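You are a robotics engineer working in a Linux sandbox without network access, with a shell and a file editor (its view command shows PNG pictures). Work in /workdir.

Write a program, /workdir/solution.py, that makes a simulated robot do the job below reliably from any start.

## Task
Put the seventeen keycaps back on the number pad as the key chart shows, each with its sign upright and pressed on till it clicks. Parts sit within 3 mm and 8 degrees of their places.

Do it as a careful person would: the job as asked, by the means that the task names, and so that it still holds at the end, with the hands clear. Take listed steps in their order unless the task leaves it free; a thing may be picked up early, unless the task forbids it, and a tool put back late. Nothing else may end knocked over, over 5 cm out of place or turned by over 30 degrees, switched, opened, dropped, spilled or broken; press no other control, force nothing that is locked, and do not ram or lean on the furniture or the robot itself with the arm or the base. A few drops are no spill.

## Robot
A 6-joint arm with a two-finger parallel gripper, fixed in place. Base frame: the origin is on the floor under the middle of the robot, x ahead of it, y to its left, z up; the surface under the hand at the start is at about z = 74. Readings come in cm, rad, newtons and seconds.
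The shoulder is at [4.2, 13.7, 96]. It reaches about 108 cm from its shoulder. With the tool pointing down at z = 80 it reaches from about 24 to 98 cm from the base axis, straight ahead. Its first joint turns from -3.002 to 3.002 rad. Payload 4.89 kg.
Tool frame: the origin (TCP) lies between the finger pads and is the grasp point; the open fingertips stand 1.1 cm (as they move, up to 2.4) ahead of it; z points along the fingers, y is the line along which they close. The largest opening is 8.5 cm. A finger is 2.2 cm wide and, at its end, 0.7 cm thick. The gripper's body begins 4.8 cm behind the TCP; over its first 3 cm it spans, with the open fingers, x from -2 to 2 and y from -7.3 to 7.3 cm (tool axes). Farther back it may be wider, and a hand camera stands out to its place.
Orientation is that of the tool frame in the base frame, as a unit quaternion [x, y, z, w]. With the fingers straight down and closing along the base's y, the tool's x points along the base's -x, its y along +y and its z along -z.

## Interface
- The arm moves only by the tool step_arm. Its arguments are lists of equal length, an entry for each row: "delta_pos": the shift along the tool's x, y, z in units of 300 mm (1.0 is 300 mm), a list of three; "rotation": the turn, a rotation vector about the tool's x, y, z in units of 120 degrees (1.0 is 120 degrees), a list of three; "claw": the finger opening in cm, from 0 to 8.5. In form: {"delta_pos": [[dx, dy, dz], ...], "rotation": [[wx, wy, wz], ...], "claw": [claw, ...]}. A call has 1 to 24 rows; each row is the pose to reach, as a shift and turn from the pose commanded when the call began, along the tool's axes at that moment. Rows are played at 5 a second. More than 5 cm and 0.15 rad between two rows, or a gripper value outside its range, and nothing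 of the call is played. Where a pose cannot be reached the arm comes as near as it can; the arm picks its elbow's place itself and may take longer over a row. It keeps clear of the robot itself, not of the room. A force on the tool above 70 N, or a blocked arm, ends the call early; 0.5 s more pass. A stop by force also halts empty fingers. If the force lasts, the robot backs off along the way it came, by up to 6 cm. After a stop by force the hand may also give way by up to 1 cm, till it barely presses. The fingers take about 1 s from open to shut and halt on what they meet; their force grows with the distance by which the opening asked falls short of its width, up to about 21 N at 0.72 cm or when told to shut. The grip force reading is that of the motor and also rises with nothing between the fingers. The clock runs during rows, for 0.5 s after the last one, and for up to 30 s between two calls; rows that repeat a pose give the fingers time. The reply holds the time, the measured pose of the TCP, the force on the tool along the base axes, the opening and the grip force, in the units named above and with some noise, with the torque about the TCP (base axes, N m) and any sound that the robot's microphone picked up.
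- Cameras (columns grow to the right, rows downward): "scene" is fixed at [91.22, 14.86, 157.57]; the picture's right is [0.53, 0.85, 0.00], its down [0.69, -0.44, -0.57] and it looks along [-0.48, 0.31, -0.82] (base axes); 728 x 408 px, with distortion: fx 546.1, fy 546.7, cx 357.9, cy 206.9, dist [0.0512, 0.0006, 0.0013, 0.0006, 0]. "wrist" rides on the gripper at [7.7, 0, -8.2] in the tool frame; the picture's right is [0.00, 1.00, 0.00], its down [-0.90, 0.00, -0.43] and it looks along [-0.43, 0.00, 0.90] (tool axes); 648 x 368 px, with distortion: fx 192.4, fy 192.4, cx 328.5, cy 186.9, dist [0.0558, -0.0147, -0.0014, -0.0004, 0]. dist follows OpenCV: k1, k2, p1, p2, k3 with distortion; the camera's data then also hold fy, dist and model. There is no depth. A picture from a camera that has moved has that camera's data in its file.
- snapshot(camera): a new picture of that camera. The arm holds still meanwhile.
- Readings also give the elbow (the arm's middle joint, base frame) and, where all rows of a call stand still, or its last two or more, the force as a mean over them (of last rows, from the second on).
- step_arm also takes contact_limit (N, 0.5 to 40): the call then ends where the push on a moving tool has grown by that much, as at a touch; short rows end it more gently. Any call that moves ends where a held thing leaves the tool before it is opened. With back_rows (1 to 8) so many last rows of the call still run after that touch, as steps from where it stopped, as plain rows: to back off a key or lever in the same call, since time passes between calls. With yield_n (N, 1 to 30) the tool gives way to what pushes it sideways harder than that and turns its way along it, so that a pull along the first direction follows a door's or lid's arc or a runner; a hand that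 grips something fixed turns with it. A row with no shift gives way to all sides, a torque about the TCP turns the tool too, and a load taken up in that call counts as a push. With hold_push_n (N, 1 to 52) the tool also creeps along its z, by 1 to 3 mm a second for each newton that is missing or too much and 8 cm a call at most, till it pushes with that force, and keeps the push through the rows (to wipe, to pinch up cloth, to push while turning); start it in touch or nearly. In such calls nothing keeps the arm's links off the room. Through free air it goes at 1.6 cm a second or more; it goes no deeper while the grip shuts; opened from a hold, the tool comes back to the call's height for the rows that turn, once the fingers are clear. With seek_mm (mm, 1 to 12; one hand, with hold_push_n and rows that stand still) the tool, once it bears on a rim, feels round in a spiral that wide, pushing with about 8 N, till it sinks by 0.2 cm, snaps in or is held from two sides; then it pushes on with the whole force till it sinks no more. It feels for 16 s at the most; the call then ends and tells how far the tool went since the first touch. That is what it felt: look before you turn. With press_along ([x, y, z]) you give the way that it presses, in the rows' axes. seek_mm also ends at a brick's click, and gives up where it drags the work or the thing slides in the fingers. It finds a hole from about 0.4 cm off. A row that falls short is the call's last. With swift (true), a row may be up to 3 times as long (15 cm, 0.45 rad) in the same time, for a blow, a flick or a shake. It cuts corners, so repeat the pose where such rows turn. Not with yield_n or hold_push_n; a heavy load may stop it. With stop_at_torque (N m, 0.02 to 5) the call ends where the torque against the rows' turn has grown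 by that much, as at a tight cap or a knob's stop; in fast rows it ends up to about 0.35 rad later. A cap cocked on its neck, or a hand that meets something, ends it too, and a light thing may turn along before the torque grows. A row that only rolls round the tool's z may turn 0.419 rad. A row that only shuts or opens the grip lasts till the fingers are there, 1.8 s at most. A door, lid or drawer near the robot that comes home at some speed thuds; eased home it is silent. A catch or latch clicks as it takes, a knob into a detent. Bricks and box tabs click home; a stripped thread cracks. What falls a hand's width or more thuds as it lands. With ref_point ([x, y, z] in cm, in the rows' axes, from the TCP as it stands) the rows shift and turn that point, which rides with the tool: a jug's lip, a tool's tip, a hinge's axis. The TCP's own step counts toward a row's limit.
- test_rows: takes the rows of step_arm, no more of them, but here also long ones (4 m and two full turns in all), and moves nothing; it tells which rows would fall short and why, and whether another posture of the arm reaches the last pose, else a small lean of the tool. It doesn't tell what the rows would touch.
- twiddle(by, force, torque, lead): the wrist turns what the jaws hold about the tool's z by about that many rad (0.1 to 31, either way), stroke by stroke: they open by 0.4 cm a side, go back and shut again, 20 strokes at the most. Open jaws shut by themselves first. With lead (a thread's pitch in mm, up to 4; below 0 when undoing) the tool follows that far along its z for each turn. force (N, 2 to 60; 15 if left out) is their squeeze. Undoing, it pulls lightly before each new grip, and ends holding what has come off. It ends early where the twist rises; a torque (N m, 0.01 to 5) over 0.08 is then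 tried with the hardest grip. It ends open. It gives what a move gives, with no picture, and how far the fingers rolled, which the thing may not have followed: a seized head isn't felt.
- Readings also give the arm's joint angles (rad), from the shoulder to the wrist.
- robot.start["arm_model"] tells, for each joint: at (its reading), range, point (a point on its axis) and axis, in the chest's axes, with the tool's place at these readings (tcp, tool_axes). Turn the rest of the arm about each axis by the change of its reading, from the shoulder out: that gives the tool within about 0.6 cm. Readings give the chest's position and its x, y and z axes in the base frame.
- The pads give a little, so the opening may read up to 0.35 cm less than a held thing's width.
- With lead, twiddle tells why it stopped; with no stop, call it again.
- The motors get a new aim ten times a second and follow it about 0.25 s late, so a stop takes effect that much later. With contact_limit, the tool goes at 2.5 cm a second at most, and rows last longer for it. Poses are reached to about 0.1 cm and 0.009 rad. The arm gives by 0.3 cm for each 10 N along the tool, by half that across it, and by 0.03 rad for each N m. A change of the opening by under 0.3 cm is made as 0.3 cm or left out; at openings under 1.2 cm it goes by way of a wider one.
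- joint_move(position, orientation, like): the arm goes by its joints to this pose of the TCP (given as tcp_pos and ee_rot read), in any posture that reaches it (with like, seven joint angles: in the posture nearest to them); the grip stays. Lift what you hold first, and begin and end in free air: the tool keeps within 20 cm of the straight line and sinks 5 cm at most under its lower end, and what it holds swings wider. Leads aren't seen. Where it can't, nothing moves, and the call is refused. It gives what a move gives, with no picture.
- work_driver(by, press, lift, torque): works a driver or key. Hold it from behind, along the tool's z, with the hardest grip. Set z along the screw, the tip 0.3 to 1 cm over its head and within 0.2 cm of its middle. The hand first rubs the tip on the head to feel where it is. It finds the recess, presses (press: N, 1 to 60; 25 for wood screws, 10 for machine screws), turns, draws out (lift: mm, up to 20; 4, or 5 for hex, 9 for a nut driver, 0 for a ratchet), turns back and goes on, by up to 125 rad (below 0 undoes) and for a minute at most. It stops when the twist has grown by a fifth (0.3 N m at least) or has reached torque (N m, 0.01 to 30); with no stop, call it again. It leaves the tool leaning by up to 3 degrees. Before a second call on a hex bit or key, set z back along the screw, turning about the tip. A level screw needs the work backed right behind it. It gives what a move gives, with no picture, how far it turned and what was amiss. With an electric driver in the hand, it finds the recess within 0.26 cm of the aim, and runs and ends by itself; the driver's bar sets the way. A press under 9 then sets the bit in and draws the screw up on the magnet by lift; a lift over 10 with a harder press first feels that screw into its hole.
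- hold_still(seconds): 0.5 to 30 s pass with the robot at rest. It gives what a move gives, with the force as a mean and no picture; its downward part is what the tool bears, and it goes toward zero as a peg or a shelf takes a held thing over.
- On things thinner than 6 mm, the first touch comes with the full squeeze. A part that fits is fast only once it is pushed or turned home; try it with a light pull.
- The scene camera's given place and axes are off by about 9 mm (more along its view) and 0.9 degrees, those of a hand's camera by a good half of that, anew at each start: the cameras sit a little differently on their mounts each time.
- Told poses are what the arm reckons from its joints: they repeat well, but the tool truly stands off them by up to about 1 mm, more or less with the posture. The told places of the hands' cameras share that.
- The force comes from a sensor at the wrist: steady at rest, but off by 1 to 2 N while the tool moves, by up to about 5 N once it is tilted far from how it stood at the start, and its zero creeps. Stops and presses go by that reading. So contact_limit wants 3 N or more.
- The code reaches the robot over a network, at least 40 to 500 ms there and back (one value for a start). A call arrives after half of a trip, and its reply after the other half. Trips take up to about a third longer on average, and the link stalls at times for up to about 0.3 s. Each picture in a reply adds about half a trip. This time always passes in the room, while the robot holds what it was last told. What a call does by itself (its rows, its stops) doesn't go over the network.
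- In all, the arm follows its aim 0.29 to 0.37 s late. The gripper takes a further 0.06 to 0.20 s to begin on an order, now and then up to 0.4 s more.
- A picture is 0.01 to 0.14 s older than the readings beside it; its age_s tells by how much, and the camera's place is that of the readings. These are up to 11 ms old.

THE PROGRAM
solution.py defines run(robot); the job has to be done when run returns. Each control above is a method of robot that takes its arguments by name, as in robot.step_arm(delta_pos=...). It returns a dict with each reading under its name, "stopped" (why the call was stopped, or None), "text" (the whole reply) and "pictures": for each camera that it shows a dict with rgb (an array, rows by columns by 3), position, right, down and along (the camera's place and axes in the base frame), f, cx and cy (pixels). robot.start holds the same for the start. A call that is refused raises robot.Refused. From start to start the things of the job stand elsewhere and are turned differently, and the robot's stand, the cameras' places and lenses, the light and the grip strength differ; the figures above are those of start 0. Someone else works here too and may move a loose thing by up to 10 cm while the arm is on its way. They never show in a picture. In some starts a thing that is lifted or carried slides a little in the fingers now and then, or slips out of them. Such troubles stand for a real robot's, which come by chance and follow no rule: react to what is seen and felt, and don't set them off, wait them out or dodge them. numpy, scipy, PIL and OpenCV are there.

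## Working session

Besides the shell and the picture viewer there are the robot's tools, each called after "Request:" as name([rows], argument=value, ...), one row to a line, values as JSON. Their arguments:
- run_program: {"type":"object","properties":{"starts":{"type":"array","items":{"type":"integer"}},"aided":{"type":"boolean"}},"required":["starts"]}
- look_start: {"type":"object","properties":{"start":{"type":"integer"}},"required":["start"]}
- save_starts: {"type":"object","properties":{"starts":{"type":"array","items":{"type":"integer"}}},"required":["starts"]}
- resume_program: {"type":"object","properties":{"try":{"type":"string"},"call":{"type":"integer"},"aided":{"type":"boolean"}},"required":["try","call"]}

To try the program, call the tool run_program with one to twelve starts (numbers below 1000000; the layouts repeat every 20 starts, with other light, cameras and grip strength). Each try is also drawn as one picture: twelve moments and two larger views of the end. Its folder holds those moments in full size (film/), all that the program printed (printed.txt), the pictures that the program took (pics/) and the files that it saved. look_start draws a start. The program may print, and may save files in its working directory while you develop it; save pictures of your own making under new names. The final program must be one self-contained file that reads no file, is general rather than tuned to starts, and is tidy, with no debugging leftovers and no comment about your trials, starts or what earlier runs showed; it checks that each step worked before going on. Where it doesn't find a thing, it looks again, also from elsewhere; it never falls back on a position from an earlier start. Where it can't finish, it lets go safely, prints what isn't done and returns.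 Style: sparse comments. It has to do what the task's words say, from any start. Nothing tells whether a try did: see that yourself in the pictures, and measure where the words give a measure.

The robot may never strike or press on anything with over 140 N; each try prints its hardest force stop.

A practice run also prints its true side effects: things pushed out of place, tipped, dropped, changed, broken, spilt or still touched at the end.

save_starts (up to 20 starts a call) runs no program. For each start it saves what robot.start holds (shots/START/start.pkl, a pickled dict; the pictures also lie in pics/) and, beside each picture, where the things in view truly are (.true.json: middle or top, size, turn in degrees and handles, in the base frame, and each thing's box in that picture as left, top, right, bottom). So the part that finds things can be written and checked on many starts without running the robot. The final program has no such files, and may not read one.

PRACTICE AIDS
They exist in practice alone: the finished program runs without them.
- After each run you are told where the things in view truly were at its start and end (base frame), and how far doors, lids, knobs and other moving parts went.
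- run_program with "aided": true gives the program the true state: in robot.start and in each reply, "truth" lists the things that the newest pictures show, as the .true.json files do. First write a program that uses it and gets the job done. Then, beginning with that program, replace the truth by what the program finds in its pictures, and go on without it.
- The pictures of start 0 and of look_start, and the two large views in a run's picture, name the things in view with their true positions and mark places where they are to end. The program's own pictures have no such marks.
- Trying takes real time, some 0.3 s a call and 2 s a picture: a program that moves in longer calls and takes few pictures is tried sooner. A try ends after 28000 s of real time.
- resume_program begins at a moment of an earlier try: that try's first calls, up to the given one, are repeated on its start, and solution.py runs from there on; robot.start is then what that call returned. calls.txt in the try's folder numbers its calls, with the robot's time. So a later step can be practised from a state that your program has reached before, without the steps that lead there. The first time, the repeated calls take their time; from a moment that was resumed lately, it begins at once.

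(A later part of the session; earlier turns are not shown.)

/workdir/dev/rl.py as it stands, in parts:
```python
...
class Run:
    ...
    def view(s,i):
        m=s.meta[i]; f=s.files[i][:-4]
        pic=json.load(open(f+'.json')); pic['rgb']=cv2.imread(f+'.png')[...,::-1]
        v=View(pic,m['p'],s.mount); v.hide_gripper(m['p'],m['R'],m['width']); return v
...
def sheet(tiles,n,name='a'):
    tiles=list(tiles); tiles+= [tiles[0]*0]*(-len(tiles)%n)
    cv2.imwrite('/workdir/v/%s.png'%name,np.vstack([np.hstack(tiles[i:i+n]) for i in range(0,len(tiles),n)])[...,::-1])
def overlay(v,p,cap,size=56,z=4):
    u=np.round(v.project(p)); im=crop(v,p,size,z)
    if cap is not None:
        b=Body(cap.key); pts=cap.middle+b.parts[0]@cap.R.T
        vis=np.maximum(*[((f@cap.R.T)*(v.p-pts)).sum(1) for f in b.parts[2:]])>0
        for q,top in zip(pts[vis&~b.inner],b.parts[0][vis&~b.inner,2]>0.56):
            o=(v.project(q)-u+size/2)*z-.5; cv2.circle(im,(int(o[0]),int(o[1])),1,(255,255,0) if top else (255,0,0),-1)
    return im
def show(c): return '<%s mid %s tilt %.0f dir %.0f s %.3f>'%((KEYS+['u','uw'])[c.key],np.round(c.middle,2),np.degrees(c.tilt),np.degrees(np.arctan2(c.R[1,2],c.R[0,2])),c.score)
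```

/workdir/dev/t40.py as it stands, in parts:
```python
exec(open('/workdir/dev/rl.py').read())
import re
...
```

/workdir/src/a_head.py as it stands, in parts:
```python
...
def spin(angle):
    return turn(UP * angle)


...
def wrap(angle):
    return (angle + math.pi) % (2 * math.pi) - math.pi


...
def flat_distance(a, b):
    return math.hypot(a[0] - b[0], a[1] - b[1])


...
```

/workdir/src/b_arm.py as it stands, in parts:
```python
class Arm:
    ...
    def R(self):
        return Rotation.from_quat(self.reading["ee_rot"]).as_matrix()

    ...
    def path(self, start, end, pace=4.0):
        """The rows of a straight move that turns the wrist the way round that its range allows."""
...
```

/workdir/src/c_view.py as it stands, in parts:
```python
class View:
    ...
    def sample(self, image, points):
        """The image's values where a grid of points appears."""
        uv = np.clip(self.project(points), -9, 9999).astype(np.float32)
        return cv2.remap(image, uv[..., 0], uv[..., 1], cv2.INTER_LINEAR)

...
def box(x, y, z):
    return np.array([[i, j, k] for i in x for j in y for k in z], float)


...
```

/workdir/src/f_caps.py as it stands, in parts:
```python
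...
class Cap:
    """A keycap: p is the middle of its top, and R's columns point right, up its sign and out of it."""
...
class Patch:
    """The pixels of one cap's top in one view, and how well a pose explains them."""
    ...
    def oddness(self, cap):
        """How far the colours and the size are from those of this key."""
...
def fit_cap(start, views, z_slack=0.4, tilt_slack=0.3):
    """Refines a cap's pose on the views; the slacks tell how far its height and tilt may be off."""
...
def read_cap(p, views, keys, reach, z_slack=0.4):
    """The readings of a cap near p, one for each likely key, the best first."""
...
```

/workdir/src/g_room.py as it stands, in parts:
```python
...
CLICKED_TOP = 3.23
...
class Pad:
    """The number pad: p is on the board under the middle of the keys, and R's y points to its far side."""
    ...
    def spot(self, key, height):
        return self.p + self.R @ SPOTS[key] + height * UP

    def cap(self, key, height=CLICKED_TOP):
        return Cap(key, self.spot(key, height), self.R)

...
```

Request:
run_program(starts=[302,303,304,306,309,311,312,314,317,318,319,301], aided=false)

```text
start 302: the program ran to its end; ended at 1192 s after 550 calls; force stops 0; side effects: none; picture: runs/026_start302/film.png
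truly, at the start (base frame, cm): lock keycap middle [49.7, 41.6, 75.1], turned 95.0 degrees; slash keycap middle [24.7, 40.3, 74.6], turned -23.0 degrees; star keycap middle [72.8, 53.8, 74.9], turned -112.0 degrees; minus keycap middle [55.6, 40.1, 74.8], turned -70.0 degrees; seven keycap middle [19.0, 45.5, 74.6], turned 11.0 degrees; eight keycap middle [29.1, 54.7, 75.1], turned -131.0 degrees; nine keycap middle [37.7, 53.4, 75.1], turned -84.0 degrees; four keycap middle [77.0, 49.9, 74.6], turned 76.0 degrees; five keycap middle [58.2, 44.5, 75.1], turned -132.0 degrees; six keycap middle [65.3, 40.7, 74.9], turned -162.0 degrees; one keycap middle [73.4, 63.8, 74.6], turned -68.0 degrees; two keycap middle [40.8, 50.0, 75.1], turned 2.0 degrees; three keycap middle [45.7, 40.6, 74.9], turned 94.0 degrees; plus keycap middle [59.6, 64.1, 75.1], turned -175.0 degrees; enter keycap middle [63.8, 63.0, 75.1], turned -91.0 degrees; zero keycap middle [29.6, 62.2, 75.1], turned -157.0 degrees
truly, at the end (base frame, cm): lock keycap middle [47.2, 54.6, 77.2], turned 0.0 degrees; slash keycap middle [49.1, 54.6, 77.2], turned 0.0 degrees; star keycap middle [51.0, 54.6, 77.2], turned 0.0 degrees; minus keycap middle [52.9, 54.6, 77.2], turned 0.0 degrees; seven keycap middle [47.2, 52.7, 77.2], turned 0.0 degrees; eight keycap middle [49.1, 52.7, 77.2], turned 0.0 degrees; nine keycap middle [51.0, 52.7, 77.2], turned 0.0 degrees; four keycap middle [47.2, 50.8, 77.2], turned 1.0 degrees; five keycap middle [49.1, 50.8, 77.2], turned 0.0 degrees; six keycap middle [51.0, 50.8, 77.2], turned 1.0 degrees; one keycap middle [47.2, 48.9, 77.2], turned 0.0 degrees; two keycap middle [49.1, 48.9, 77.2], turned 0.0 degrees; three keycap middle [51.0, 48.9, 77.2],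 turned 1.0 degrees; plus keycap middle [52.9, 51.8, 77.2], turned 0.0 degrees; enter keycap middle [52.9, 47.9, 77.2], turned 0.0 degrees; zero keycap middle [48.1, 47.0, 77.2], turned 0.0 degrees
All seventeen keycaps are on the pad and pressed home.
dev: t 1192 real 1661 calls 550 pics 103 {'put_on': 22, 'pick': 22, 'set_down': 5, 'search_near': 0, 'circle': 0, 'follow_pad': 0, 'survey': 1} drops 0 slips 0

start 303: the program ran to its end; ended at 1408 s after 625 calls; force stops 0; side effects: none; picture: runs/026_start303/film.png
truly, at the start (base frame, cm): lock keycap middle [42.9, 50.5, 74.8], turned -88.0 degrees; slash keycap middle [29.7, 42.8, 74.6], turned -40.0 degrees; star keycap middle [74.4, 55.7, 74.6], turned 180.0 degrees; minus keycap middle [59.2, 60.0, 75.1], turned -6.0 degrees; seven keycap middle [30.0, 56.2, 75.1], turned 61.0 degrees; eight keycap middle [42.0, 69.2, 75.1], turned 137.0 degrees; nine keycap middle [62.3, 68.6, 75.1], turned -176.0 degrees; four keycap middle [75.1, 44.5, 74.6], turned -113.0 degrees; five keycap middle [35.8, 54.8, 75.1], turned -2.0 degrees; six keycap middle [56.1, 50.9, 75.0], turned 161.0 degrees; one keycap middle [61.5, 50.6, 74.9], turned 134.0 degrees; two keycap middle [38.0, 50.8, 74.9], turned 151.0 degrees; three keycap middle [34.4, 59.4, 75.1], turned 142.0 degrees; plus keycap middle [43.2, 74.3, 75.1], turned 103.0 degrees; enter keycap middle [66.0, 64.1, 75.1], turned -129.0 degrees; zero keycap middle [64.5, 74.0, 75.1], turned -86.0 degrees
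truly, at the end (base frame, cm): lock keycap middle [47.2, 64.6, 77.2], turned -1.0 degrees; slash keycap middle [49.1, 64.6, 77.2], turned 0.0 degrees; star keycap middle [51.0, 64.6, 77.2], turned 0.0 degrees; minus keycap middle [52.9, 64.6, 77.2], turned -2.0 degrees; seven keycap middle [47.2, 62.7, 77.2], turned 0.0 degrees; eight keycap middle [49.1, 62.7, 77.2], turned 0.0 degrees; nine keycap middle [51.0, 62.7, 77.2], turned -2.0 degrees; four keycap middle [47.2, 60.8, 77.2], turned 0.0 degrees; five keycap middle [49.1, 60.8, 77.2], turned 0.0 degrees; six keycap middle [51.0, 60.8, 77.2], turned 1.0 degrees; one keycap middle [47.2, 58.9, 77.2], turned 0.0 degrees; two keycap middle [49.1, 58.9, 77.2], turned -2.0 degrees; three keycap middle [51.0, 58.9, 77.2], turned 2.0 degrees; plus keycap middle [52.9, 61.8, 77.2], turned 1.0 degrees; enter keycap middle [52.9, 58.0, 77.2], turned 0.0 degrees; zero keycap middle [48.1, 57.0, 77.2], turned 0.0 degrees
All seventeen keycaps are on the pad and pressed home.
dev: t 1408 real 1866 calls 625 pics 115 {'put_on': 24, 'pick': 22, 'set_down': 5, 'search_near': 1, 'circle': 2, 'follow_pad': 0, 'survey': 1} drops 0 slips 0

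start 304: the program ran to its end; ended at 956 s after 507 calls; force stops 0; side effects: none; picture: runs/026_start304/film.png
truly, at the start (base frame, cm): lock keycap middle [23.0, 54.0, 75.1], turned -21.0 degrees; slash keycap middle [12.5, 49.2, 74.6], turned 60.0 degrees; star keycap middle [61.7, 54.7, 75.1], turned -94.0 degrees; minus keycap middle [49.2, 55.0, 75.1], turned -6.0 degrees; seven keycap middle [11.3, 54.3, 74.6], turned -111.0 degrees; eight keycap middle [31.6, 55.9, 75.1], turned 2.0 degrees; nine keycap middle [52.8, 68.9, 75.1], turned 20.0 degrees; four keycap middle [66.7, 42.8, 74.6], turned -6.0 degrees; five keycap middle [31.2, 50.4, 75.1], turned 71.0 degrees; six keycap middle [54.6, 47.8, 75.1], turned 8.0 degrees; one keycap middle [56.8, 54.7, 75.1], turned -166.0 degrees; two keycap middle [37.1, 46.4, 75.1], turned 131.0 degrees; three keycap middle [31.1, 44.9, 74.6], turned -146.0 degrees; plus keycap middle [22.0, 59.6, 75.1], turned 147.0 degrees; enter keycap middle [59.1, 67.9, 75.1], turned 99.0 degrees; zero keycap middle [42.7, 69.3, 75.1], turned -49.0 degrees
truly, at the end (base frame, cm): lock keycap middle [37.2, 59.6, 77.2], turned 0.0 degrees; slash keycap middle [39.1, 59.6, 77.2], turned -2.0 degrees; star keycap middle [41.0, 59.6, 77.2], turned 0.0 degrees; minus keycap middle [42.9, 59.6, 77.2], turned 0.0 degrees; seven keycap middle [37.2, 57.7, 77.2], turned 0.0 degrees; eight keycap middle [39.1, 57.7, 77.2], turned -1.0 degrees; nine keycap middle [41.0, 57.7, 77.2], turned 0.0 degrees; four keycap middle [37.2, 55.8, 77.2], turned 0.0 degrees; five keycap middle [39.1, 55.8, 77.2], turned -2.0 degrees; six keycap middle [41.0, 55.8, 77.2], turned -1.0 degrees; one keycap middle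 [37.2, 53.9, 77.2], turned -1.0 degrees; two keycap middle [39.1, 53.9, 77.2], turned 0.0 degrees; three keycap middle [41.0, 53.9, 77.2], turned 0.0 degrees; plus keycap middle [42.9, 56.8, 77.2], turned 0.0 degrees; enter keycap middle [42.9, 52.9, 77.2], turned 1.0 degrees; zero keycap middle [38.1, 52.0, 77.2], turned 0.0 degrees
All seventeen keycaps are on the pad and pressed home.
dev: t 956 real 1471 calls 507 pics 97 {'put_on': 21, 'pick': 18, 'set_down': 0, 'search_near': 1, 'circle': 0, 'follow_pad': 0, 'survey': 1} drops 0 slips 1

start 306: the program ran to its end; ended at 1099 s after 577 calls; force stops 0; side effects: none; picture: runs/026_start306/film.png
truly, at the start (base frame, cm): lock keycap middle [62.4, -56.7, 75.1], turned -131.0 degrees; slash keycap middle [64.6, -46.4, 74.6], turned -85.0 degrees; star keycap middle [21.1, -51.9, 74.6], turned -148.0 degrees; minus keycap middle [28.2, -54.8, 74.6], turned 161.0 degrees; seven keycap middle [68.2, -50.4, 74.6], turned -4.0 degrees; eight keycap middle [63.8, -66.2, 75.1], turned -42.0 degrees; nine keycap middle [23.4, -74.2, 75.1], turned 147.0 degrees; four keycap middle [24.9, -61.3, 75.1], turned 84.0 degrees; five keycap middle [58.1, -61.3, 75.1], turned -76.0 degrees; six keycap middle [42.4, -57.6, 75.1], turned -149.0 degrees; one keycap middle [37.3, -62.1, 75.1], turned -93.0 degrees; two keycap middle [46.7, -56.9, 75.1], turned 154.0 degrees; three keycap middle [52.8, -57.0, 75.1], turned -143.0 degrees; plus keycap middle [58.3, -79.5, 75.1], turned -52.0 degrees; enter keycap middle [37.1, -75.9, 75.1], turned 85.0 degrees; zero keycap middle [33.7, -71.2, 75.1], turned -98.0 degrees
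truly, at the end (base frame, cm): lock keycap middle [47.9, -69.6, 77.2], turned 178.0 degrees; slash keycap middle [46.0, -69.6, 77.2], turned 178.0 degrees; star keycap middle [44.1, -69.6, 77.2], turned 180.0 degrees; minus keycap middle [42.2, -69.6, 77.2], turned -179.0 degrees; seven keycap middle [47.9, -67.7, 77.2], turned -180.0 degrees; eight keycap middle [46.0, -67.7, 77.2], turned -180.0 degrees; nine keycap middle [44.1, -67.7, 77.2], turned 180.0 degrees; four keycap middle [47.9, -65.8, 77.2], turned -179.0 degrees; five keycap middle [46.0, -65.8, 77.2], turned 179.0 degrees; six keycap middle [44.1, -65.8, 77.2], turned 180.0 degrees; one keycap middle [47.9, -63.9, 77.2], turned 180.0 degrees; two keycap middle [46.0, -63.9, 77.2], turned -180.0 degrees; three keycap middle [44.1, -63.9, 77.2], turned -177.0 degrees; plus keycap middle [42.2, -66.8, 77.2], turned -180.0 degrees; enter keycap middle [42.2, -63.0, 77.2], turned -180.0 degrees; zero keycap middle [46.9, -62.0, 77.2], turned -180.0 degrees
All seventeen keycaps are on the pad and pressed home.
dev: t 1099 real 1630 calls 577 pics 109 {'put_on': 21, 'pick': 20, 'set_down': 2, 'search_near': 1, 'circle': 2, 'follow_pad': 1, 'survey': 1} drops 0 slips 1

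start 309: the program ran to its end; ended at 1161 s after 548 calls; force stops 0; side effects: none; picture: runs/026_start309/film.png
truly, at the start (base frame, cm): lock keycap middle [5.1, 59.9, 74.6], turned -97.0 degrees; slash keycap middle [-3.2, 60.2, 74.6], turned -28.0 degrees; star keycap middle [48.7, 67.1, 74.6], turned -86.0 degrees; minus keycap middle [27.5, 63.7, 75.1], turned -89.0 degrees; seven keycap middle [-8.4, 70.6, 74.6], turned 103.0 degrees; eight keycap middle [14.0, 81.7, 75.1], turned -75.0 degrees; nine keycap middle [3.5, 76.2, 75.1], turned 67.0 degrees; four keycap middle [48.3, 71.8, 74.6], turned 76.0 degrees; five keycap middle [5.8, 64.8, 75.1], turned -2.0 degrees; six keycap middle [35.2, 59.9, 74.6], turned 79.0 degrees; one keycap middle [10.6, 66.0, 75.1], turned 56.0 degrees; two keycap middle [19.0, 60.9, 75.0], turned -67.0 degrees; three keycap middle [10.8, 61.4, 75.1], turned -132.0 degrees; plus keycap middle [29.7, 85.6, 75.0], turned 69.0 degrees; enter keycap middle [41.7, 82.9, 75.1], turned 71.0 degrees; zero keycap middle [23.8, 82.3, 75.1], turned 134.0 degrees
truly, at the end (base frame, cm): lock keycap middle [17.2, 74.6, 77.2], turned 0.0 degrees; slash keycap middle [19.1, 74.6, 77.2], turned -1.0 degrees; star keycap middle [21.0, 74.6, 77.2], turned -1.0 degrees; minus keycap middle [22.9, 74.6, 77.2], turned -2.0 degrees; seven keycap middle [17.2, 72.7, 77.2], turned 0.0 degrees; eight keycap middle [19.1, 72.7, 77.2], turned 0.0 degrees; nine keycap middle [21.0, 72.7, 77.2], turned 0.0 degrees; four keycap middle [17.2, 70.8, 77.2], turned 0.0 degrees; five keycap middle [19.1, 70.8, 77.2], turned 0.0 degrees; six keycap middle [21.0, 70.8, 77.2], turned -1.0 degrees; one keycap middle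 [17.2, 68.9, 77.2], turned 1.0 degrees; two keycap middle [19.1, 68.9, 77.2], turned 1.0 degrees; three keycap middle [21.0, 68.9, 77.2], turned 0.0 degrees; plus keycap middle [22.9, 71.8, 77.2], turned 0.0 degrees; enter keycap middle [22.9, 68.0, 77.2], turned 1.0 degrees; zero keycap middle [18.1, 67.0, 77.2], turned 0.0 degrees
All seventeen keycaps are on the pad and pressed home.
dev: t 1161 real 1656 calls 548 pics 107 {'put_on': 22, 'pick': 19, 'set_down': 2, 'search_near': 1, 'circle': 1, 'follow_pad': 0, 'survey': 1} drops 0 slips 0

start 311: the program ran to its end; ended at 1191 s after 540 calls; force stops 0; side effects: none; picture: runs/026_start311/film.png
truly, at the start (base frame, cm): lock keycap middle [48.6, -55.8, 75.0], turned 40.0 degrees; slash keycap middle [59.2, -53.2, 74.6], turned -88.0 degrees; star keycap middle [9.5, -68.8, 74.6], turned -103.0 degrees; minus keycap middle [25.8, -65.0, 75.1], turned 174.0 degrees; seven keycap middle [59.1, -45.9, 74.6], turned 151.0 degrees; eight keycap middle [15.4, -77.6, 75.1], turned -54.0 degrees; nine keycap middle [45.3, -76.5, 75.1], turned -139.0 degrees; four keycap middle [7.3, -54.1, 74.6], turned -19.0 degrees; five keycap middle [36.3, -57.9, 75.1], turned 10.0 degrees; six keycap middle [27.9, -57.2, 75.1], turned -89.0 degrees; one keycap middle [27.0, -61.0, 75.1], turned -114.0 degrees; two keycap middle [19.1, -55.4, 74.9], turned 128.0 degrees; three keycap middle [47.8, -60.2, 75.1], turned -11.0 degrees; plus keycap middle [48.8, -66.4, 75.1], turned -171.0 degrees; enter keycap middle [25.3, -70.1, 75.1], turned 145.0 degrees; zero keycap middle [51.4, -74.2, 75.1], turned 96.0 degrees
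truly, at the end (base frame, cm): lock keycap middle [37.9, -69.6, 77.2], turned -180.0 degrees; slash keycap middle [36.0, -69.6, 77.2], turned -179.0 degrees; star keycap middle [34.0, -69.6, 77.2], turned 180.0 degrees; minus keycap middle [32.1, -69.6, 77.2], turned -180.0 degrees; seven keycap middle [37.9, -67.7, 77.2], turned -179.0 degrees; eight keycap middle [36.0, -67.7, 77.2], turned -178.0 degrees; nine keycap middle [34.0, -67.7, 77.2], turned 180.0 degrees; four keycap middle [37.9, -65.8, 77.2], turned 179.0 degrees; five keycap middle [36.0, -65.8, 77.2], turned 180.0 degrees; six keycap middle [34.1, -65.8, 77.2], turned -180.0 degrees; one keycap middle [37.9, -63.9, 77.2], turned 180.0 degrees; two keycap middle [36.0, -63.9, 77.2], turned 180.0 degrees; three keycap middle [34.1, -63.9, 77.2], turned -180.0 degrees; plus keycap middle [32.1, -66.8, 77.2], turned 179.0 degrees; enter keycap middle [32.1, -63.0, 77.2], turned -178.0 degrees; zero keycap middle [36.9, -62.0, 77.2], turned 180.0 degrees
All seventeen keycaps are on the pad and pressed home.
dev: t 1191 real 1645 calls 540 pics 96 {'put_on': 19, 'pick': 19, 'set_down': 2, 'search_near': 0, 'circle': 0, 'follow_pad': 1, 'survey': 1} drops 0 slips 0

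start 312: the program ran to its end; ended at 1238 s after 577 calls; force stops 0; side effects: none; picture: runs/026_start312/film.png
truly, at the start (base frame, cm): lock keycap middle [2.9, 65.8, 74.9], turned -101.0 degrees; slash keycap middle [-8.4, 68.7, 74.6], turned 118.0 degrees; star keycap middle [45.1, 71.6, 74.6], turned 26.0 degrees; minus keycap middle [32.4, 75.2, 75.1], turned 104.0 degrees; seven keycap middle [-6.7, 58.4, 74.6], turned 113.0 degrees; eight keycap middle [-5.6, 82.0, 75.1], turned 147.0 degrees; nine keycap middle [19.1, 85.9, 75.1], turned -39.0 degrees; four keycap middle [42.3, 75.8, 74.6], turned -160.0 degrees; five keycap middle [23.4, 71.0, 75.1], turned -78.0 degrees; six keycap middle [37.9, 81.4, 74.8], turned -174.0 degrees; one keycap middle [18.7, 65.1, 74.8], turned 34.0 degrees; two keycap middle [2.7, 75.1, 75.1], turned -116.0 degrees; three keycap middle [27.7, 73.1, 75.1], turned -92.0 degrees; plus keycap middle [-2.5, 89.4, 75.1], turned 81.0 degrees; enter keycap middle [29.8, 88.9, 75.1], turned -148.0 degrees; zero keycap middle [4.3, 85.8, 75.1], turned -136.0 degrees
truly, at the end (base frame, cm): lock keycap middle [12.2, 79.6, 77.2], turned 0.0 degrees; slash keycap middle [14.1, 79.6, 77.2], turned 0.0 degrees; star keycap middle [16.0, 79.6, 77.2], turned 0.0 degrees; minus keycap middle [17.9, 79.6, 77.2], turned 0.0 degrees; seven keycap middle [12.2, 77.7, 77.2], turned -1.0 degrees; eight keycap middle [14.1, 77.7, 77.2], turned 0.0 degrees; nine keycap middle [16.0, 77.7, 77.2], turned 1.0 degrees; four keycap middle [12.2, 75.8, 77.2], turned 0.0 degrees; five keycap middle [14.1, 75.8, 77.2], turned 0.0 degrees; six keycap middle [16.0, 75.8, 77.2], turned 1.0 degrees; one keycap middle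 [12.2, 73.9, 77.2], turned 0.0 degrees; two keycap middle [14.1, 73.9, 77.2], turned 0.0 degrees; three keycap middle [16.0, 73.9, 77.2], turned 0.0 degrees; plus keycap middle [17.9, 76.8, 77.2], turned 0.0 degrees; enter keycap middle [17.9, 73.0, 77.2], turned -1.0 degrees; zero keycap middle [13.1, 72.0, 77.2], turned 0.0 degrees
All seventeen keycaps are on the pad and pressed home.
dev: t 1238 real 1774 calls 577 pics 112 {'put_on': 23, 'pick': 21, 'set_down': 3, 'search_near': 1, 'circle': 2, 'follow_pad': 0, 'survey': 1} drops 0 slips 0

start 314: the program ran to its end; ended at 1038 s after 536 calls; force stops 0; side effects: none; picture: runs/026_start314/film.png
truly, at the start (base frame, cm): lock keycap middle [22.2, 40.1, 74.8], turned 147.0 degrees; slash keycap middle [12.9, 45.5, 74.6], turned 134.0 degrees; star keycap middle [65.3, 35.5, 74.6], turned -28.0 degrees; minus keycap middle [62.8, 60.2, 74.9], turned -22.0 degrees; seven keycap middle [9.5, 37.0, 74.6], turned 57.0 degrees; eight keycap middle [53.2, 62.1, 75.1], turned -114.0 degrees; nine keycap middle [47.1, 54.0, 75.1], turned 15.0 degrees; four keycap middle [60.4, 51.5, 75.1], turned 89.0 degrees; five keycap middle [34.2, 42.1, 75.1], turned 83.0 degrees; six keycap middle [54.2, 44.8, 75.1], turned -6.0 degrees; one keycap middle [47.7, 48.9, 75.1], turned 25.0 degrees; two keycap middle [29.9, 47.5, 75.1], turned -52.0 degrees; three keycap middle [39.2, 41.4, 75.1], turned 95.0 degrees; plus keycap middle [20.6, 61.1, 75.1], turned -112.0 degrees; enter keycap middle [29.6, 63.5, 75.1], turned 137.0 degrees; zero keycap middle [21.2, 52.1, 75.1], turned 137.0 degrees
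truly, at the end (base frame, cm): lock keycap middle [37.2, 54.6, 77.2], turned -1.0 degrees; slash keycap middle [39.1, 54.6, 77.2], turned 0.0 degrees; star keycap middle [41.0, 54.6, 77.2], turned 0.0 degrees; minus keycap middle [42.9, 54.6, 77.2], turned 0.0 degrees; seven keycap middle [37.2, 52.7, 77.2], turned 0.0 degrees; eight keycap middle [39.1, 52.7, 77.2], turned 0.0 degrees; nine keycap middle [41.0, 52.7, 77.2], turned 2.0 degrees; four keycap middle [37.2, 50.8, 77.2], turned 0.0 degrees; five keycap middle [39.1, 50.8, 77.2], turned 0.0 degrees; six keycap middle [41.0, 50.8, 77.2], turned 0.0 degrees; one keycap middle [37.2, 48.9, 77.2], turned 0.0 degrees; two keycap middle [39.1, 48.9, 77.2], turned 0.0 degrees; three keycap middle [41.0, 48.9, 77.2], turned 0.0 degrees; plus keycap middle [42.9, 51.8, 77.2], turned -3.0 degrees; enter keycap middle [42.9, 48.0, 77.2], turned 0.0 degrees; zero keycap middle [38.1, 47.0, 77.2], turned 0.0 degrees
All seventeen keycaps are on the pad and pressed home.
dev: t 1038 real 1628 calls 536 pics 99 {'put_on': 20, 'pick': 20, 'set_down': 3, 'search_near': 0, 'circle': 1, 'follow_pad': 0, 'survey': 1} drops 0 slips 0

start 317: the program ran to its end; ended at 1192 s after 581 calls; force stops 0; side effects: none; picture: runs/026_start317/film.png
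truly, at the start (base frame, cm): lock keycap middle [42.2, 45.9, 75.0], turned 29.0 degrees; slash keycap middle [35.2, 36.8, 74.6], turned 62.0 degrees; star keycap middle [75.0, 52.4, 75.1], turned 176.0 degrees; minus keycap middle [68.2, 48.2, 75.1], turned -134.0 degrees; seven keycap middle [25.7, 46.0, 74.6], turned 164.0 degrees; eight keycap middle [68.8, 70.6, 74.9], turned 0.0 degrees; nine keycap middle [75.7, 70.7, 75.0], turned -125.0 degrees; four keycap middle [80.9, 52.3, 74.6], turned 94.0 degrees; five keycap middle [47.5, 53.8, 75.1], turned -83.0 degrees; six keycap middle [56.6, 46.4, 75.1], turned 33.0 degrees; one keycap middle [63.1, 45.0, 74.6], turned 158.0 degrees; two keycap middle [49.3, 45.0, 74.6], turned -42.0 degrees; three keycap middle [40.3, 55.2, 75.1], turned -111.0 degrees; plus keycap middle [70.7, 58.1, 75.1], turned 91.0 degrees; enter keycap middle [69.9, 65.9, 75.1], turned -75.0 degrees; zero keycap middle [52.1, 65.8, 75.1], turned -84.0 degrees
truly, at the end (base frame, cm): lock keycap middle [52.2, 59.6, 77.2], turned 0.0 degrees; slash keycap middle [54.1, 59.6, 77.2], turned -2.0 degrees; star keycap middle [56.0, 59.6, 77.2], turned 0.0 degrees; minus keycap middle [57.9, 59.6, 77.2], turned 0.0 degrees; seven keycap middle [52.2, 57.7, 77.2], turned -1.0 degrees; eight keycap middle [54.1, 57.7, 77.2], turned 0.0 degrees; nine keycap middle [56.0, 57.7, 77.2], turned 1.0 degrees; four keycap middle [52.2, 55.8, 77.2], turned 0.0 degrees; five keycap middle [54.1, 55.8, 77.2], turned 1.0 degrees; six keycap middle [56.0, 55.8, 77.2], turned 1.0 degrees; one keycap middle [52.2, 53.9, 77.2], turned 1.0 degrees; two keycap middle [54.1, 53.9, 77.2], turned 0.0 degrees; three keycap middle [56.0, 53.9, 77.2], turned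 0.0 degrees; plus keycap middle [57.9, 56.7, 77.2], turned 0.0 degrees; enter keycap middle [57.9, 52.9, 77.2], turned 0.0 degrees; zero keycap middle [53.1, 52.0, 77.2], turned 0.0 degrees
All seventeen keycaps are on the pad and pressed home.
dev: t 1192 real 1805 calls 581 pics 106 {'put_on': 22, 'pick': 22, 'set_down': 5, 'search_near': 0, 'circle': 1, 'follow_pad': 0, 'survey': 1} drops 0 slips 0

start 318: the program ran to its end; ended at 1081 s after 544 calls; force stops 0; side effects: none; picture: runs/026_start318/film.png
truly, at the start (base frame, cm): lock keycap middle [31.7, 56.6, 74.6], turned -71.0 degrees; slash keycap middle [26.4, 46.5, 74.6], turned -23.0 degrees; star keycap middle [82.7, 47.8, 74.6], turned 44.0 degrees; minus keycap middle [42.0, 48.4, 75.1], turned -119.0 degrees; seven keycap middle [32.6, 38.4, 74.6], turned 120.0 degrees; eight keycap middle [37.6, 59.1, 75.1], turned 18.0 degrees; nine keycap middle [35.8, 67.2, 75.1], turned -148.0 degrees; four keycap middle [73.7, 58.1, 75.1], turned -179.0 degrees; five keycap middle [56.3, 46.6, 75.1], turned 116.0 degrees; six keycap middle [66.7, 45.9, 75.0], turned -177.0 degrees; one keycap middle [69.8, 50.5, 75.1], turned 23.0 degrees; two keycap middle [51.5, 46.7, 75.1], turned 166.0 degrees; three keycap middle [46.7, 46.9, 75.1], turned -29.0 degrees; plus keycap middle [48.8, 66.7, 75.1], turned 84.0 degrees; enter keycap middle [63.5, 63.8, 75.1], turned 148.0 degrees; zero keycap middle [42.8, 68.7, 75.1], turned 17.0 degrees
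truly, at the end (base frame, cm): lock keycap middle [52.2, 59.6, 77.2], turned 0.0 degrees; slash keycap middle [54.1, 59.6, 77.2], turned -2.0 degrees; star keycap middle [56.0, 59.6, 77.2], turned -1.0 degrees; minus keycap middle [57.9, 59.6, 77.2], turned 0.0 degrees; seven keycap middle [52.2, 57.7, 77.2], turned 1.0 degrees; eight keycap middle [54.1, 57.7, 77.2], turned -1.0 degrees; nine keycap middle [56.0, 57.7, 77.2], turned -1.0 degrees; four keycap middle [52.2, 55.8, 77.2], turned 0.0 degrees; five keycap middle [54.1, 55.8, 77.2], turned 0.0 degrees; six keycap middle [56.0, 55.8, 77.2], turned -1.0 degrees; one keycap middle [52.2, 53.9, 77.2], turned 0.0 degrees; two keycap middle [54.1, 53.9, 77.2], turned 1.0 degrees; three keycap middle [56.0, 53.9, 77.2], turned -1.0 degrees; plus keycap middle [57.9, 56.7, 77.2], turned 0.0 degrees; enter keycap middle [57.9, 52.9, 77.2], turned 0.0 degrees; zero keycap middle [53.1, 52.0, 77.2], turned 0.0 degrees
All seventeen keycaps are on the pad and pressed home.
dev: t 1080 real 1724 calls 544 pics 105 {'put_on': 19, 'pick': 19, 'set_down': 1, 'search_near': 0, 'circle': 0, 'follow_pad': 1, 'survey': 2} drops 0 slips 0

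start 319: the program ran to its end; ended at 1212 s after 581 calls; force stops 0; side effects: none; picture: runs/026_start319/film.png
truly, at the start (base frame, cm): lock keycap middle [37.5, 40.4, 74.8], turned 170.0 degrees; slash keycap middle [24.4, 37.2, 74.6], turned -13.0 degrees; star keycap middle [66.6, 40.8, 74.9], turned -146.0 degrees; minus keycap middle [31.0, 48.2, 75.1], turned -161.0 degrees; seven keycap middle [17.5, 38.5, 74.6], turned 87.0 degrees; eight keycap middle [56.5, 63.5, 75.1], turned -39.0 degrees; nine keycap middle [25.6, 53.1, 75.1], turned 100.0 degrees; four keycap middle [73.1, 53.5, 74.6], turned -102.0 degrees; five keycap middle [46.2, 40.2, 74.6], turned 2.0 degrees; six keycap middle [35.8, 48.3, 75.1], turned 160.0 degrees; one keycap middle [54.2, 44.8, 75.1], turned 2.0 degrees; two keycap middle [27.4, 43.8, 75.1], turned 168.0 degrees; three keycap middle [52.5, 39.8, 74.6], turned -81.0 degrees; plus keycap middle [36.0, 61.3, 75.1], turned 36.0 degrees; enter keycap middle [57.6, 57.2, 75.1], turned -42.0 degrees; zero keycap middle [61.4, 63.1, 75.1], turned -35.0 degrees
truly, at the end (base frame, cm): lock keycap middle [42.2, 54.6, 77.2], turned 0.0 degrees; slash keycap middle [44.1, 54.6, 77.2], turned 0.0 degrees; star keycap middle [46.0, 54.6, 77.2], turned 0.0 degrees; minus keycap middle [47.9, 54.6, 77.2], turned 0.0 degrees; seven keycap middle [42.2, 52.7, 77.2], turned 0.0 degrees; eight keycap middle [44.1, 52.7, 77.2], turned 0.0 degrees; nine keycap middle [46.0, 52.7, 77.2], turned 0.0 degrees; four keycap middle [42.2, 50.8, 77.2], turned 0.0 degrees; five keycap middle [44.1, 50.8, 77.2], turned 1.0 degrees; six keycap middle [46.0, 50.8, 77.2], turned 0.0 degrees; one keycap middle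 [42.2, 48.9, 77.2], turned 2.0 degrees; two keycap middle [44.1, 48.9, 77.2], turned -2.0 degrees; three keycap middle [46.0, 48.9, 77.2], turned 0.0 degrees; plus keycap middle [47.9, 51.7, 77.2], turned 0.0 degrees; enter keycap middle [47.9, 47.9, 77.2], turned 0.0 degrees; zero keycap middle [43.1, 47.0, 77.2], turned 0.0 degrees
All seventeen keycaps are on the pad and pressed home.
dev: t 1212 real 1821 calls 581 pics 110 {'put_on': 24, 'pick': 22, 'set_down': 3, 'search_near': 3, 'circle': 1, 'follow_pad': 0, 'survey': 1} drops 0 slips 3

start 301: the program ran to its end; ended at 1151 s after 611 calls; force stops 0; side effects: none; picture: runs/026_start301/film.png
truly, at the start (base frame, cm): lock keycap middle [60.7, 46.4, 75.1], turned -136.0 degrees; slash keycap middle [26.4, 40.6, 74.6], turned -10.0 degrees; star keycap middle [66.7, 47.6, 75.1], turned -101.0 degrees; minus keycap middle [43.6, 47.0, 75.1], turned -101.0 degrees; seven keycap middle [23.9, 53.8, 75.1], turned 170.0 degrees; eight keycap middle [56.3, 68.2, 75.1], turned -71.0 degrees; nine keycap middle [62.2, 57.6, 75.1], turned -81.0 degrees; four keycap middle [71.1, 56.1, 74.6], turned -164.0 degrees; five keycap middle [29.3, 53.6, 75.1], turned 36.0 degrees; six keycap middle [62.3, 53.4, 75.1], turned 176.0 degrees; one keycap middle [58.6, 52.5, 75.1], turned 84.0 degrees; two keycap middle [32.1, 47.0, 75.1], turned 156.0 degrees; three keycap middle [52.4, 53.7, 75.1], turned 73.0 degrees; plus keycap middle [31.2, 67.3, 75.1], turned 125.0 degrees; enter keycap middle [62.2, 67.3, 75.1], turned -107.0 degrees; zero keycap middle [34.2, 59.8, 75.1], turned 23.0 degrees
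truly, at the end (base frame, cm): lock keycap middle [42.2, 59.6, 77.2], turned -1.0 degrees; slash keycap middle [44.1, 59.6, 77.2], turned 0.0 degrees; star keycap middle [46.0, 59.6, 77.2], turned 0.0 degrees; minus keycap middle [47.9, 59.6, 77.2], turned 2.0 degrees; seven keycap middle [42.2, 57.7, 77.2], turned 2.0 degrees; eight keycap middle [44.1, 57.7, 77.2], turned 0.0 degrees; nine keycap middle [46.0, 57.7, 77.2], turned -1.0 degrees; four keycap middle [42.2, 55.8, 77.2], turned 0.0 degrees; five keycap middle [44.1, 55.8, 77.2], turned -1.0 degrees; six keycap middle [46.0, 55.8, 77.2], turned 0.0 degrees; one keycap middle [42.2, 53.9, 77.2], turned 0.0 degrees; two keycap middle [44.1, 53.9, 77.2], turned 1.0 degrees; three keycap middle [46.0, 53.9, 77.2], turned 0.0 degrees; plus keycap middle [47.9, 56.8, 77.2], turned 1.0 degrees; enter keycap middle [47.9, 53.0, 77.2], turned 0.0 degrees; zero keycap middle [43.1, 52.0, 77.2], turned 0.0 degrees
All seventeen keycaps are on the pad and pressed home.
dev: t 1151 real 1745 calls 611 pics 119 {'put_on': 23, 'pick': 20, 'set_down': 0, 'search_near': 4, 'circle': 3, 'follow_pad': 1, 'survey': 1} drops 0 slips 3
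```

```bash
cd /workdir && cat > dev/pads.py <<'EOF'
exec(open('/workdir/dev/rl.py').read())
T=[]
for d in sorted(glob.glob('/workdir/runs/%s_start*'%sys.argv[1])):
    r=Run(os.path.basename(d)); i=max(k for k,m in enumerate(r.meta) if 'review' in m['tag']); v=r.view(i); pad=Pad(*r.meta[i]['pad'])
    x,y=np.meshgrid(np.arange(-4.6,4.6,0.045),np.arange(5.6,-5.4,-0.045))
    g=pad.p+np.dstack([x,y,0*x+CLICKED_TOP])@pad.R.T
    im=np.uint8(np.clip(v.sample(v.rgb,g),0,255)).copy(); cv2.putText(im,d.split('start')[1],(2,12),0,0.45,(255,255,0)); T.append(im)
    c=fit_cap(pad.cap(16),[v],0.01,0.05); print(d[-3:],'dot off %.2f yaw %.1f s %.2f'%(flat_distance(c.p,pad.spot(16,0)),np.degrees(wrap(c.yaw-pad.yaw)),c.score),end=' | ')
sheet(T,6)
EOF
python3 dev/pads.py 026; echo; for s in 302 303 304 306 309 311 312 314 317 318 319 301; do echo "== $s"; python3 dev/brief.py 026/$s | grep -v "G([-0-9.,]*) set_do$" | grep -v "t0 G$" | cut -c1-110; done
```

```text
301 dot off 0.03 yaw -0.3 s 0.96 | 302 dot off 0.05 yaw 0.0 s 0.96 | 303 dot off 0.03 yaw 1.9 s 0.95 | 304 dot off 0.02 yaw 0.3 s 0.95 | 306 dot off 0.02 yaw -0.3 s 0.97 | 309 dot off 0.02 yaw -0.9 s 0.95 | 311 dot off 0.05 yaw 0.2 s 0.97 | 312 dot off 0.05 yaw -0.2 s 0.91 | 314 dot off 0.05 yaw 0.2 s 0.94 | 317 dot off 0.05 yaw -0.0 s 0.94 | 318 dot off 0.02 yaw 0.5 s 0.93 | 319 dot off 0.02 yaw -0.3 s 0.97 | 
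== 302
== 303
171 6 o search
622 0 e:0@48,57 t2 DONE
749 4 o c:4@75,44 t0 G DONE
== 304
243 0 e:0@38,52 t2 DONE
368 NL e:Num Lock@23,54 t0 G SLIP !carry !place search
489 + e:+@43,57 t2 DONE
563 En e:Enter@43,53 t4 DONE
== 306
149 3 e:3@53,-57 t0 G SLIP !carry !place search o c:3@44,-63 t49
205 3 follow e:3@36,-63 t0 G DONE
314 En e:Enter@42,-63 t4 DONE
== 309
130 . o search
215 0 e:0@18,67 t2 DONE
452 + e:+@23,72 t3 DONE
== 311
76 - follow e:-@26,-65 t0 G DONE
== 312
308 NL e:Num Lock@3,66 t22 G(-0.25,0.75,0.0) !pick
327 NL o search
418 En e:Enter@18,73 t1 DONE
699 * o c:*@45,72 t0 G DONE
== 314
589 / o c:/@13,45 t0 G DONE
== 317
463 * o c:*@75,52 t0 G DONE
== 318
145 En e:Num Lock@64,63 t0 G !pick
426 0 e:0@43,69 t0 G !pad_stays follow DONE
== 319
143 NL e:Num Lock@38,40 t18 G(0.25,0.75,0.0) set_do SLIP !carry search
262 En e:Enter@48,48 t2 DONE
278 + e:+@36,61 t0 G SLIP !carry !place search
325 + e:+@48,52 t3 DONE
377 8 e:8@56,64 t0 G SLIP !carry !place search
467 9 o c:9@26,53 t0 G DONE
== 301
405 + e:+@31,67 t0 G SLIP !carry !place search o c:+@47,57 t0
469 + follow e:+@48,57 t3 DONE
557 En e:Enter@48,53 t3 DONE
572 7 o search
589 7 o c:7@26,59 t0 G DONE
628 * e:*@67,48 t0 G SLIP !carry !place search
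723 4 e:4@71,56 t0 G SLIP !carry !place search
```

View /workdir/v/a.png

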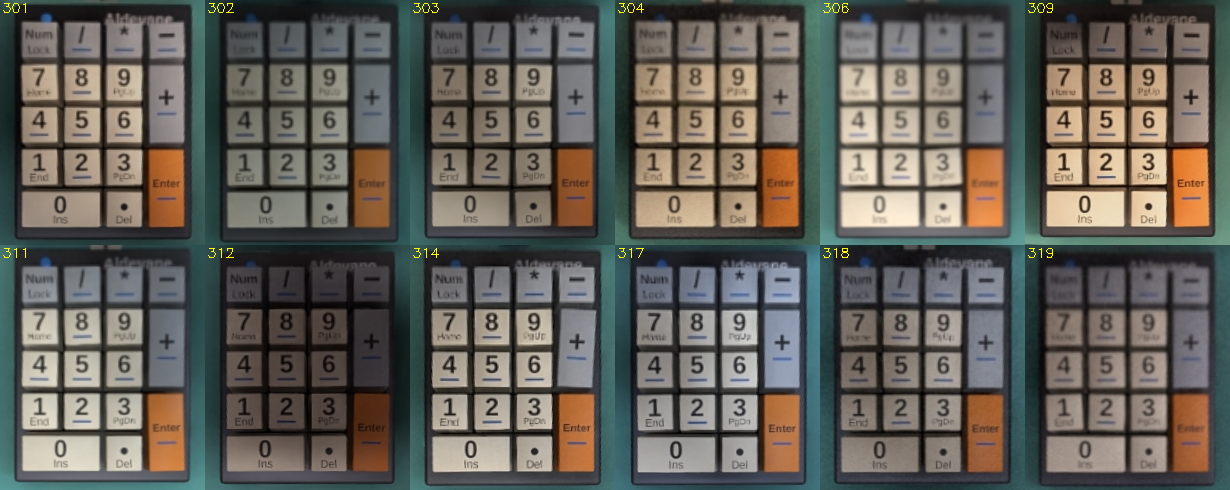

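```bash
cd /workdir && sed -n 145,166p runs/026_start318/trace.txt | cut -c1-260; sed -n 308,334p runs/026_start312/trace.txt | cut -c1-200; cat > dev/t41.py <<'EOF'
exec(open('/workdir/dev/rl.py').read())
import re
r=Run('026_start318'); L=open(r.dir+'/trace.txt').read().split('\n')[145:160]
I=[int(m[1]) for l in L if (m:=re.match(r'    v(\d+)',l))]; P=np.array([63.6,63.6,75.65]); V=[r.view(i) for i in I]
cs=read_cap(P,V,range(17),1.3); print(I,[show(c) for c in cs])
T=[overlay(v,P,cs[0],60,4) for v in V]
for v in V:
    c=fit_cap(Cap(14,np.array([63.5,63.8,75.65]),spin(np.radians(148))),[v],0.05,0.05); pa=Patch(v,c,0.7)
    print(show(c),pa.usable and pa.oddness(c), np.log(np.median(v.sample(v.rgb,c.p+box((-.5,.5),(-.3,.5),(0,))[None]@c.R.T)[0],0)+8))
sheet(T,4)
EOF
python3 dev/t41.py
```

```text
  press-> True
put_on  14
  examine  <Enter [63.49 63.93 75.38] tilt 3 yaw 148.3 s 0.87/1>
    choose_grasp-> <G Enter w 2.80 lean 0.00 bite 0.40 shift 0.0 land [0.000 0.000]> <-  <Enter [63.49 63.93 75.38] tilt 0 yaw 148.3 s 0.00/0>
    v31 call 133
    v32 call 135
    read_cap-> [<Num Lock [63.59 62.65 75.66] tilt 27 yaw -122.6 s 0.66/2> <Enter [63.45 63.87 75.64] tilt 1 yaw 148.3 s 0.63/2> <- [63.53 62.58 75.62] tilt 48 yaw -125.2 s 0.28/2>] <- [63.49 63.93 75.38] [v31 v32]
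  examine-> <Num Lock [63.59 62.65 75.63] tilt 0 yaw -123.5 s 0.66/0>
  choose_grasp-> <G Num Lock w 2.80 lean 0.00 bite 0.40 shift 0.0 land [0.000 0.000]> <-  <Num Lock [63.59 62.65 75.63] tilt 0 yaw -123.5 s 0.66/0>
  pick  <Num Lock [63.59 62.65 75.63] tilt 0 yaw -123.5 s 0.66/0> <G Num Lock w 2.80 lean 0.00 bite 0.40 shift 0.0 land [0.000 0.000]>
    c136 t312 [63.61 62.62 80.67] F [-0.1, -0.6, -0.5] w 2.8 
    c137 t315 [63.6  62.69 78.  ] F [0.3, -0.9, 0.3] w 2.8 stopped in row 8: the force on the tool changed by as much a
    c138 t316 [63.59 62.69 80.72] F [-0.1, -1.0, -0.5] w 2.8 
  pick-> False
put_on  0
  examine  <Num Lock [63.59 62.65 75.63] tilt 0 yaw -123.5 s 0.88/0>
    choose_grasp-> <G Num Lock w 2.80 lean 0.00 bite 0.40 shift 0.0 land [0.000 0.000]> <-  <Num Lock [63.59 62.65 75.63] tilt 0 yaw -123.5 s 0.00/0>
    v33 call 140
    v34 call 142
    read_cap-> [<Enter [63.42 63.85 75.66] tilt 2 yaw 148.4 s 0.74/2> <Num Lock [63.69 62.76 75.52] tilt 41 yaw -122.9 s 0.58/2> <- [63.42 63.86 75.67] tilt 3 yaw 148.6 s -1.48/2>] <- [63.59 62.65 75.63] [v33 v34]
  examine-> <Enter [63.42 63.86 75.65] tilt 0 yaw 148.3 s 0.74/0>
  choose_grasp-> <G Enter w 2.80 lean 0.00 bite 0.40 shift 0.0 land [0.000 0.000]> <-  <Enter [63.42 63.86 75.65] tilt 0 yaw 148.3 s 0.74/0>
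  press-> True
put_on  0
  examine  <Num Lock [ 3.09 65.6  75.32] tilt 22 yaw -100.8 s 0.87/1>
    choose_grasp-> <G Num Lock w 2.80 lean 0.00 bite 0.40 shift 0.0 land [0.000 0.000]> <-  <Num Lock [ 3.09 65.6  75.32] tilt 0 yaw -100.8 s 0.00/0>
    v50 call 251
    v51 call 253
    read_cap-> [<Num Lock [ 2.94 65.56 75.43] tilt 22 yaw -100.1 s 0.91/2> </ [ 3.05 65.16 75.11] tilt 9 yaw -1.4 s 0.34/2> <7 [ 3.22 65.85 75.31] tilt 45 yaw 161.0 s 0.26/2>] <- [ 3.09 65.6  75.32] [
  examine-> <Num Lock [ 2.94 65.56 75.43] tilt 22 yaw -100.1 s 0.91/2>
  choose_grasp-> <G Num Lock w 2.80 lean -0.25 bite 0.75 shift 0.0 land [-0.250 0.000]> <-  <Num Lock [ 2.94 65.56 75.43] tilt 22 yaw -100.1 s 0.91/2>
  v52 call 255
  pick  <Num Lock [ 2.94 65.56 75.43] tilt 22 yaw -100.1 s 0.91/2> <G Num Lock w 2.80 lean -0.25 bite 0.75 shift 0.0 land [-0.250 0.000]>
    c256 t558 [ 3.27 64.89 81.  ] F [0.6, 0.1, -0.4] w 2.8 
    c257 t560 [ 3.12 65.47 77.24] F [0.0, -0.4, 0.4] w 2.8 
    c258 t562 [ 2.96 65.4  77.31] F [0.4, 0.1, 0.5] w 2.8 
    c259 t563 [ 3.1  65.48 77.31] F [0.1, 0.0, 0.1] w 2.8 
    c260 t564 [ 3.1  65.48 77.31] F [0.0, 0.1, 0.2] w 2.8 
    c261 t566 [ 3.02 65.42 77.28] F [0.2, 0.1, -0.2] w 0.0 
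    c262 t568 [ 3.02 65.42 77.28] F [0.3, -0.1, -0.2] w 2.8 
    c263 t570 [ 3.19 64.85 80.96] F [-0.1, -0.5, -0.6] w 2.8 
  pick-> False
put_on  0
  examine  <Num Lock [ 2.94 65.56 75.43] tilt 22 yaw -100.1 s 0.91/0>
    choose_grasp-> <G Num Lock w 2.80 lean 0.00 bite 0.40 shift 0.0 land [0.000 0.000]> <-  <Num Lock [ 2.94 65.56 75.43] tilt 0 yaw -100.1 s 0.00/0>
    v53 call 265
    v54 call 267
    read_cap-> [<Enter [ 3.31 66.33 74.45] tilt 29 yaw 179.3 s -1.55/2> <Num Lock [ 3.62 66.53 75.18] tilt 35 yaw -178.6 s -1.65/2> </ [ 1.59 66.16 74.59] tilt 52 yaw -82.0 s -1.84/2>] <- [ 2.94 65.56
    v55 call 269
[31, 32] ['<Num Lock mid [64.32 64.18 75.01] tilt 22 dir -33 s 0.698>', '<Enter mid [63.45 63.89 75.06] tilt 1 dir -89 s 0.631>', '<- mid [64.1  64.17 75.14] tilt 41 dir -30 s 0.285>', '<+ mid [64.22 64.29 75.17] tilt 50 dir -42 s -0.568>', '<* mid [63.88 64.04 75.09] tilt 25 dir -17 s -1.644>', '</ mid [64.   64.28 75.06] tilt 22 dir -25 s -2.048>']
<Enter mid [63.5  63.88 74.87] tilt 5 dir -105 s 0.624> 0.3 [4.856 4.333 3.781]
<Enter mid [63.49 63.87 75.06] tilt 5 dir 156 s 0.617> 0.26532765626907345 [4.998 4.483 3.864]
```

View /workdir/v/a.png

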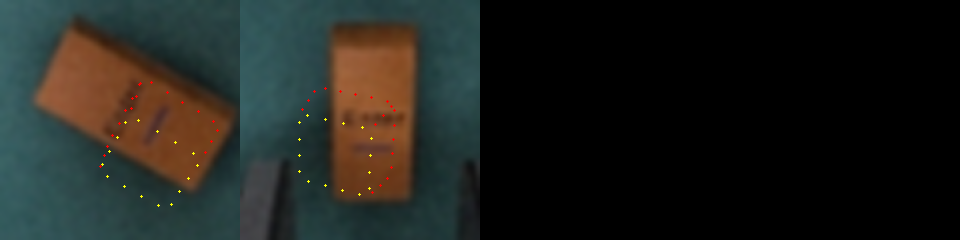

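```bash
cd /workdir && cat >> dev/t41.py <<'EOF'
for v in V:
    c=fit_cap(Cap(14,np.array([63.5,63.8,75.65]),spin(np.radians(148))),[v],0.05,0.05)
    col=lambda u,w: np.log(v.sample(v.rgb,c.p+box(u,w,(0,))[None]@c.R.T)[0]+8)
    top=np.median(col((-0.55,-0.45,0.45,0.55),(-0.25,-0.15,0.35,0.5)),0); print('top',top)
    for y in (-1.3,1.3): print(y,np.median(col((-.4,0,.4),(y,)),0)-top)
    for x in (-1.3,1.3): print(x,np.median(col((x,),(-.4,0,.4)),0)-top)
    print(np.round(col((-0.55,-0.45,0.45,0.55),(-0.25,-0.15,0.35,0.5))[:,0],2))
EOF
python3 dev/t41.py | tail -12; python3 - <<'EOF'
import glob,re,collections,numpy as np
S=collections.defaultdict(list)
for f in sorted(glob.glob('/workdir/runs/0[12][689]_start*/trace.txt')):
    for l in open(f):
        if m:=re.match(r'  examine-> <(.*?) \[.*? s (\S+)/',l): S[m[1]].append(float(m[2]))
for k,v in S.items(): print(k,len(v),np.sort(v)[:6],np.median(v))
EOF
```

```text
top [4.823 4.284 3.682]
-1.3 [ 0.022  0.015 -0.078]
1.3 [0.199 0.262 0.467]
-1.3 [-1.027 -0.129  0.488]
1.3 [-1.324 -0.375  0.21 ]
[4.83 4.82 4.64 4.92 4.78 4.85 4.69 4.9  4.81 4.8  4.82 4.89 4.82 4.83 4.79 4.89]
top [4.981 4.474 3.881]
-1.3 [-0.241 -0.318 -0.371]
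1.3 [0.065 0.088 0.129]
-1.3 [-1.348 -0.443  0.134]
1.3 [-1.255 -0.356  0.266]
[4.88 4.9  4.75 5.04 4.9  4.92 4.82 5.03 4.98 5.   4.99 5.03 4.98 5.   4.96 5.02]
2 42 [0.84 0.85 0.88 0.89 0.9  0.9 ] 0.95
Num Lock 48 [0.66 0.7  0.78 0.83 0.85 0.85] 0.91
5 35 [0.83 0.85 0.85 0.89 0.9  0.9 ] 0.94
3 37 [0.82 0.87 0.87 0.88 0.88 0.89] 0.93
- 38 [0.89 0.91 0.92 0.92 0.92 0.93] 0.96
9 35 [0.75 0.76 0.84 0.84 0.86 0.86] 0.92
+ 53 [0.72 0.79 0.79 0.8  0.87 0.88] 0.93
. 42 [0.87 0.92 0.92 0.92 0.93 0.93] 0.955
6 40 [0.84 0.84 0.87 0.87 0.87 0.88] 0.94
Enter 52 [0.65 0.69 0.7  0.7  0.73 0.74] 0.865
8 40 [0.76 0.77 0.79 0.83 0.89 0.89] 0.945
* 39 [0.9  0.9  0.92 0.92 0.92 0.93] 0.95
0 46 [0.72 0.77 0.77 0.82 0.82 0.86] 0.93
1 42 [0.77 0.81 0.86 0.88 0.88 0.9 ] 0.94
4 37 [0.75 0.82 0.9  0.91 0.92 0.93] 0.96
/ 53 [0.84 0.89 0.91 0.91 0.91 0.92] 0.94
7 32 [0.88 0.89 0.9  0.92 0.92 0.93] 0.95
```

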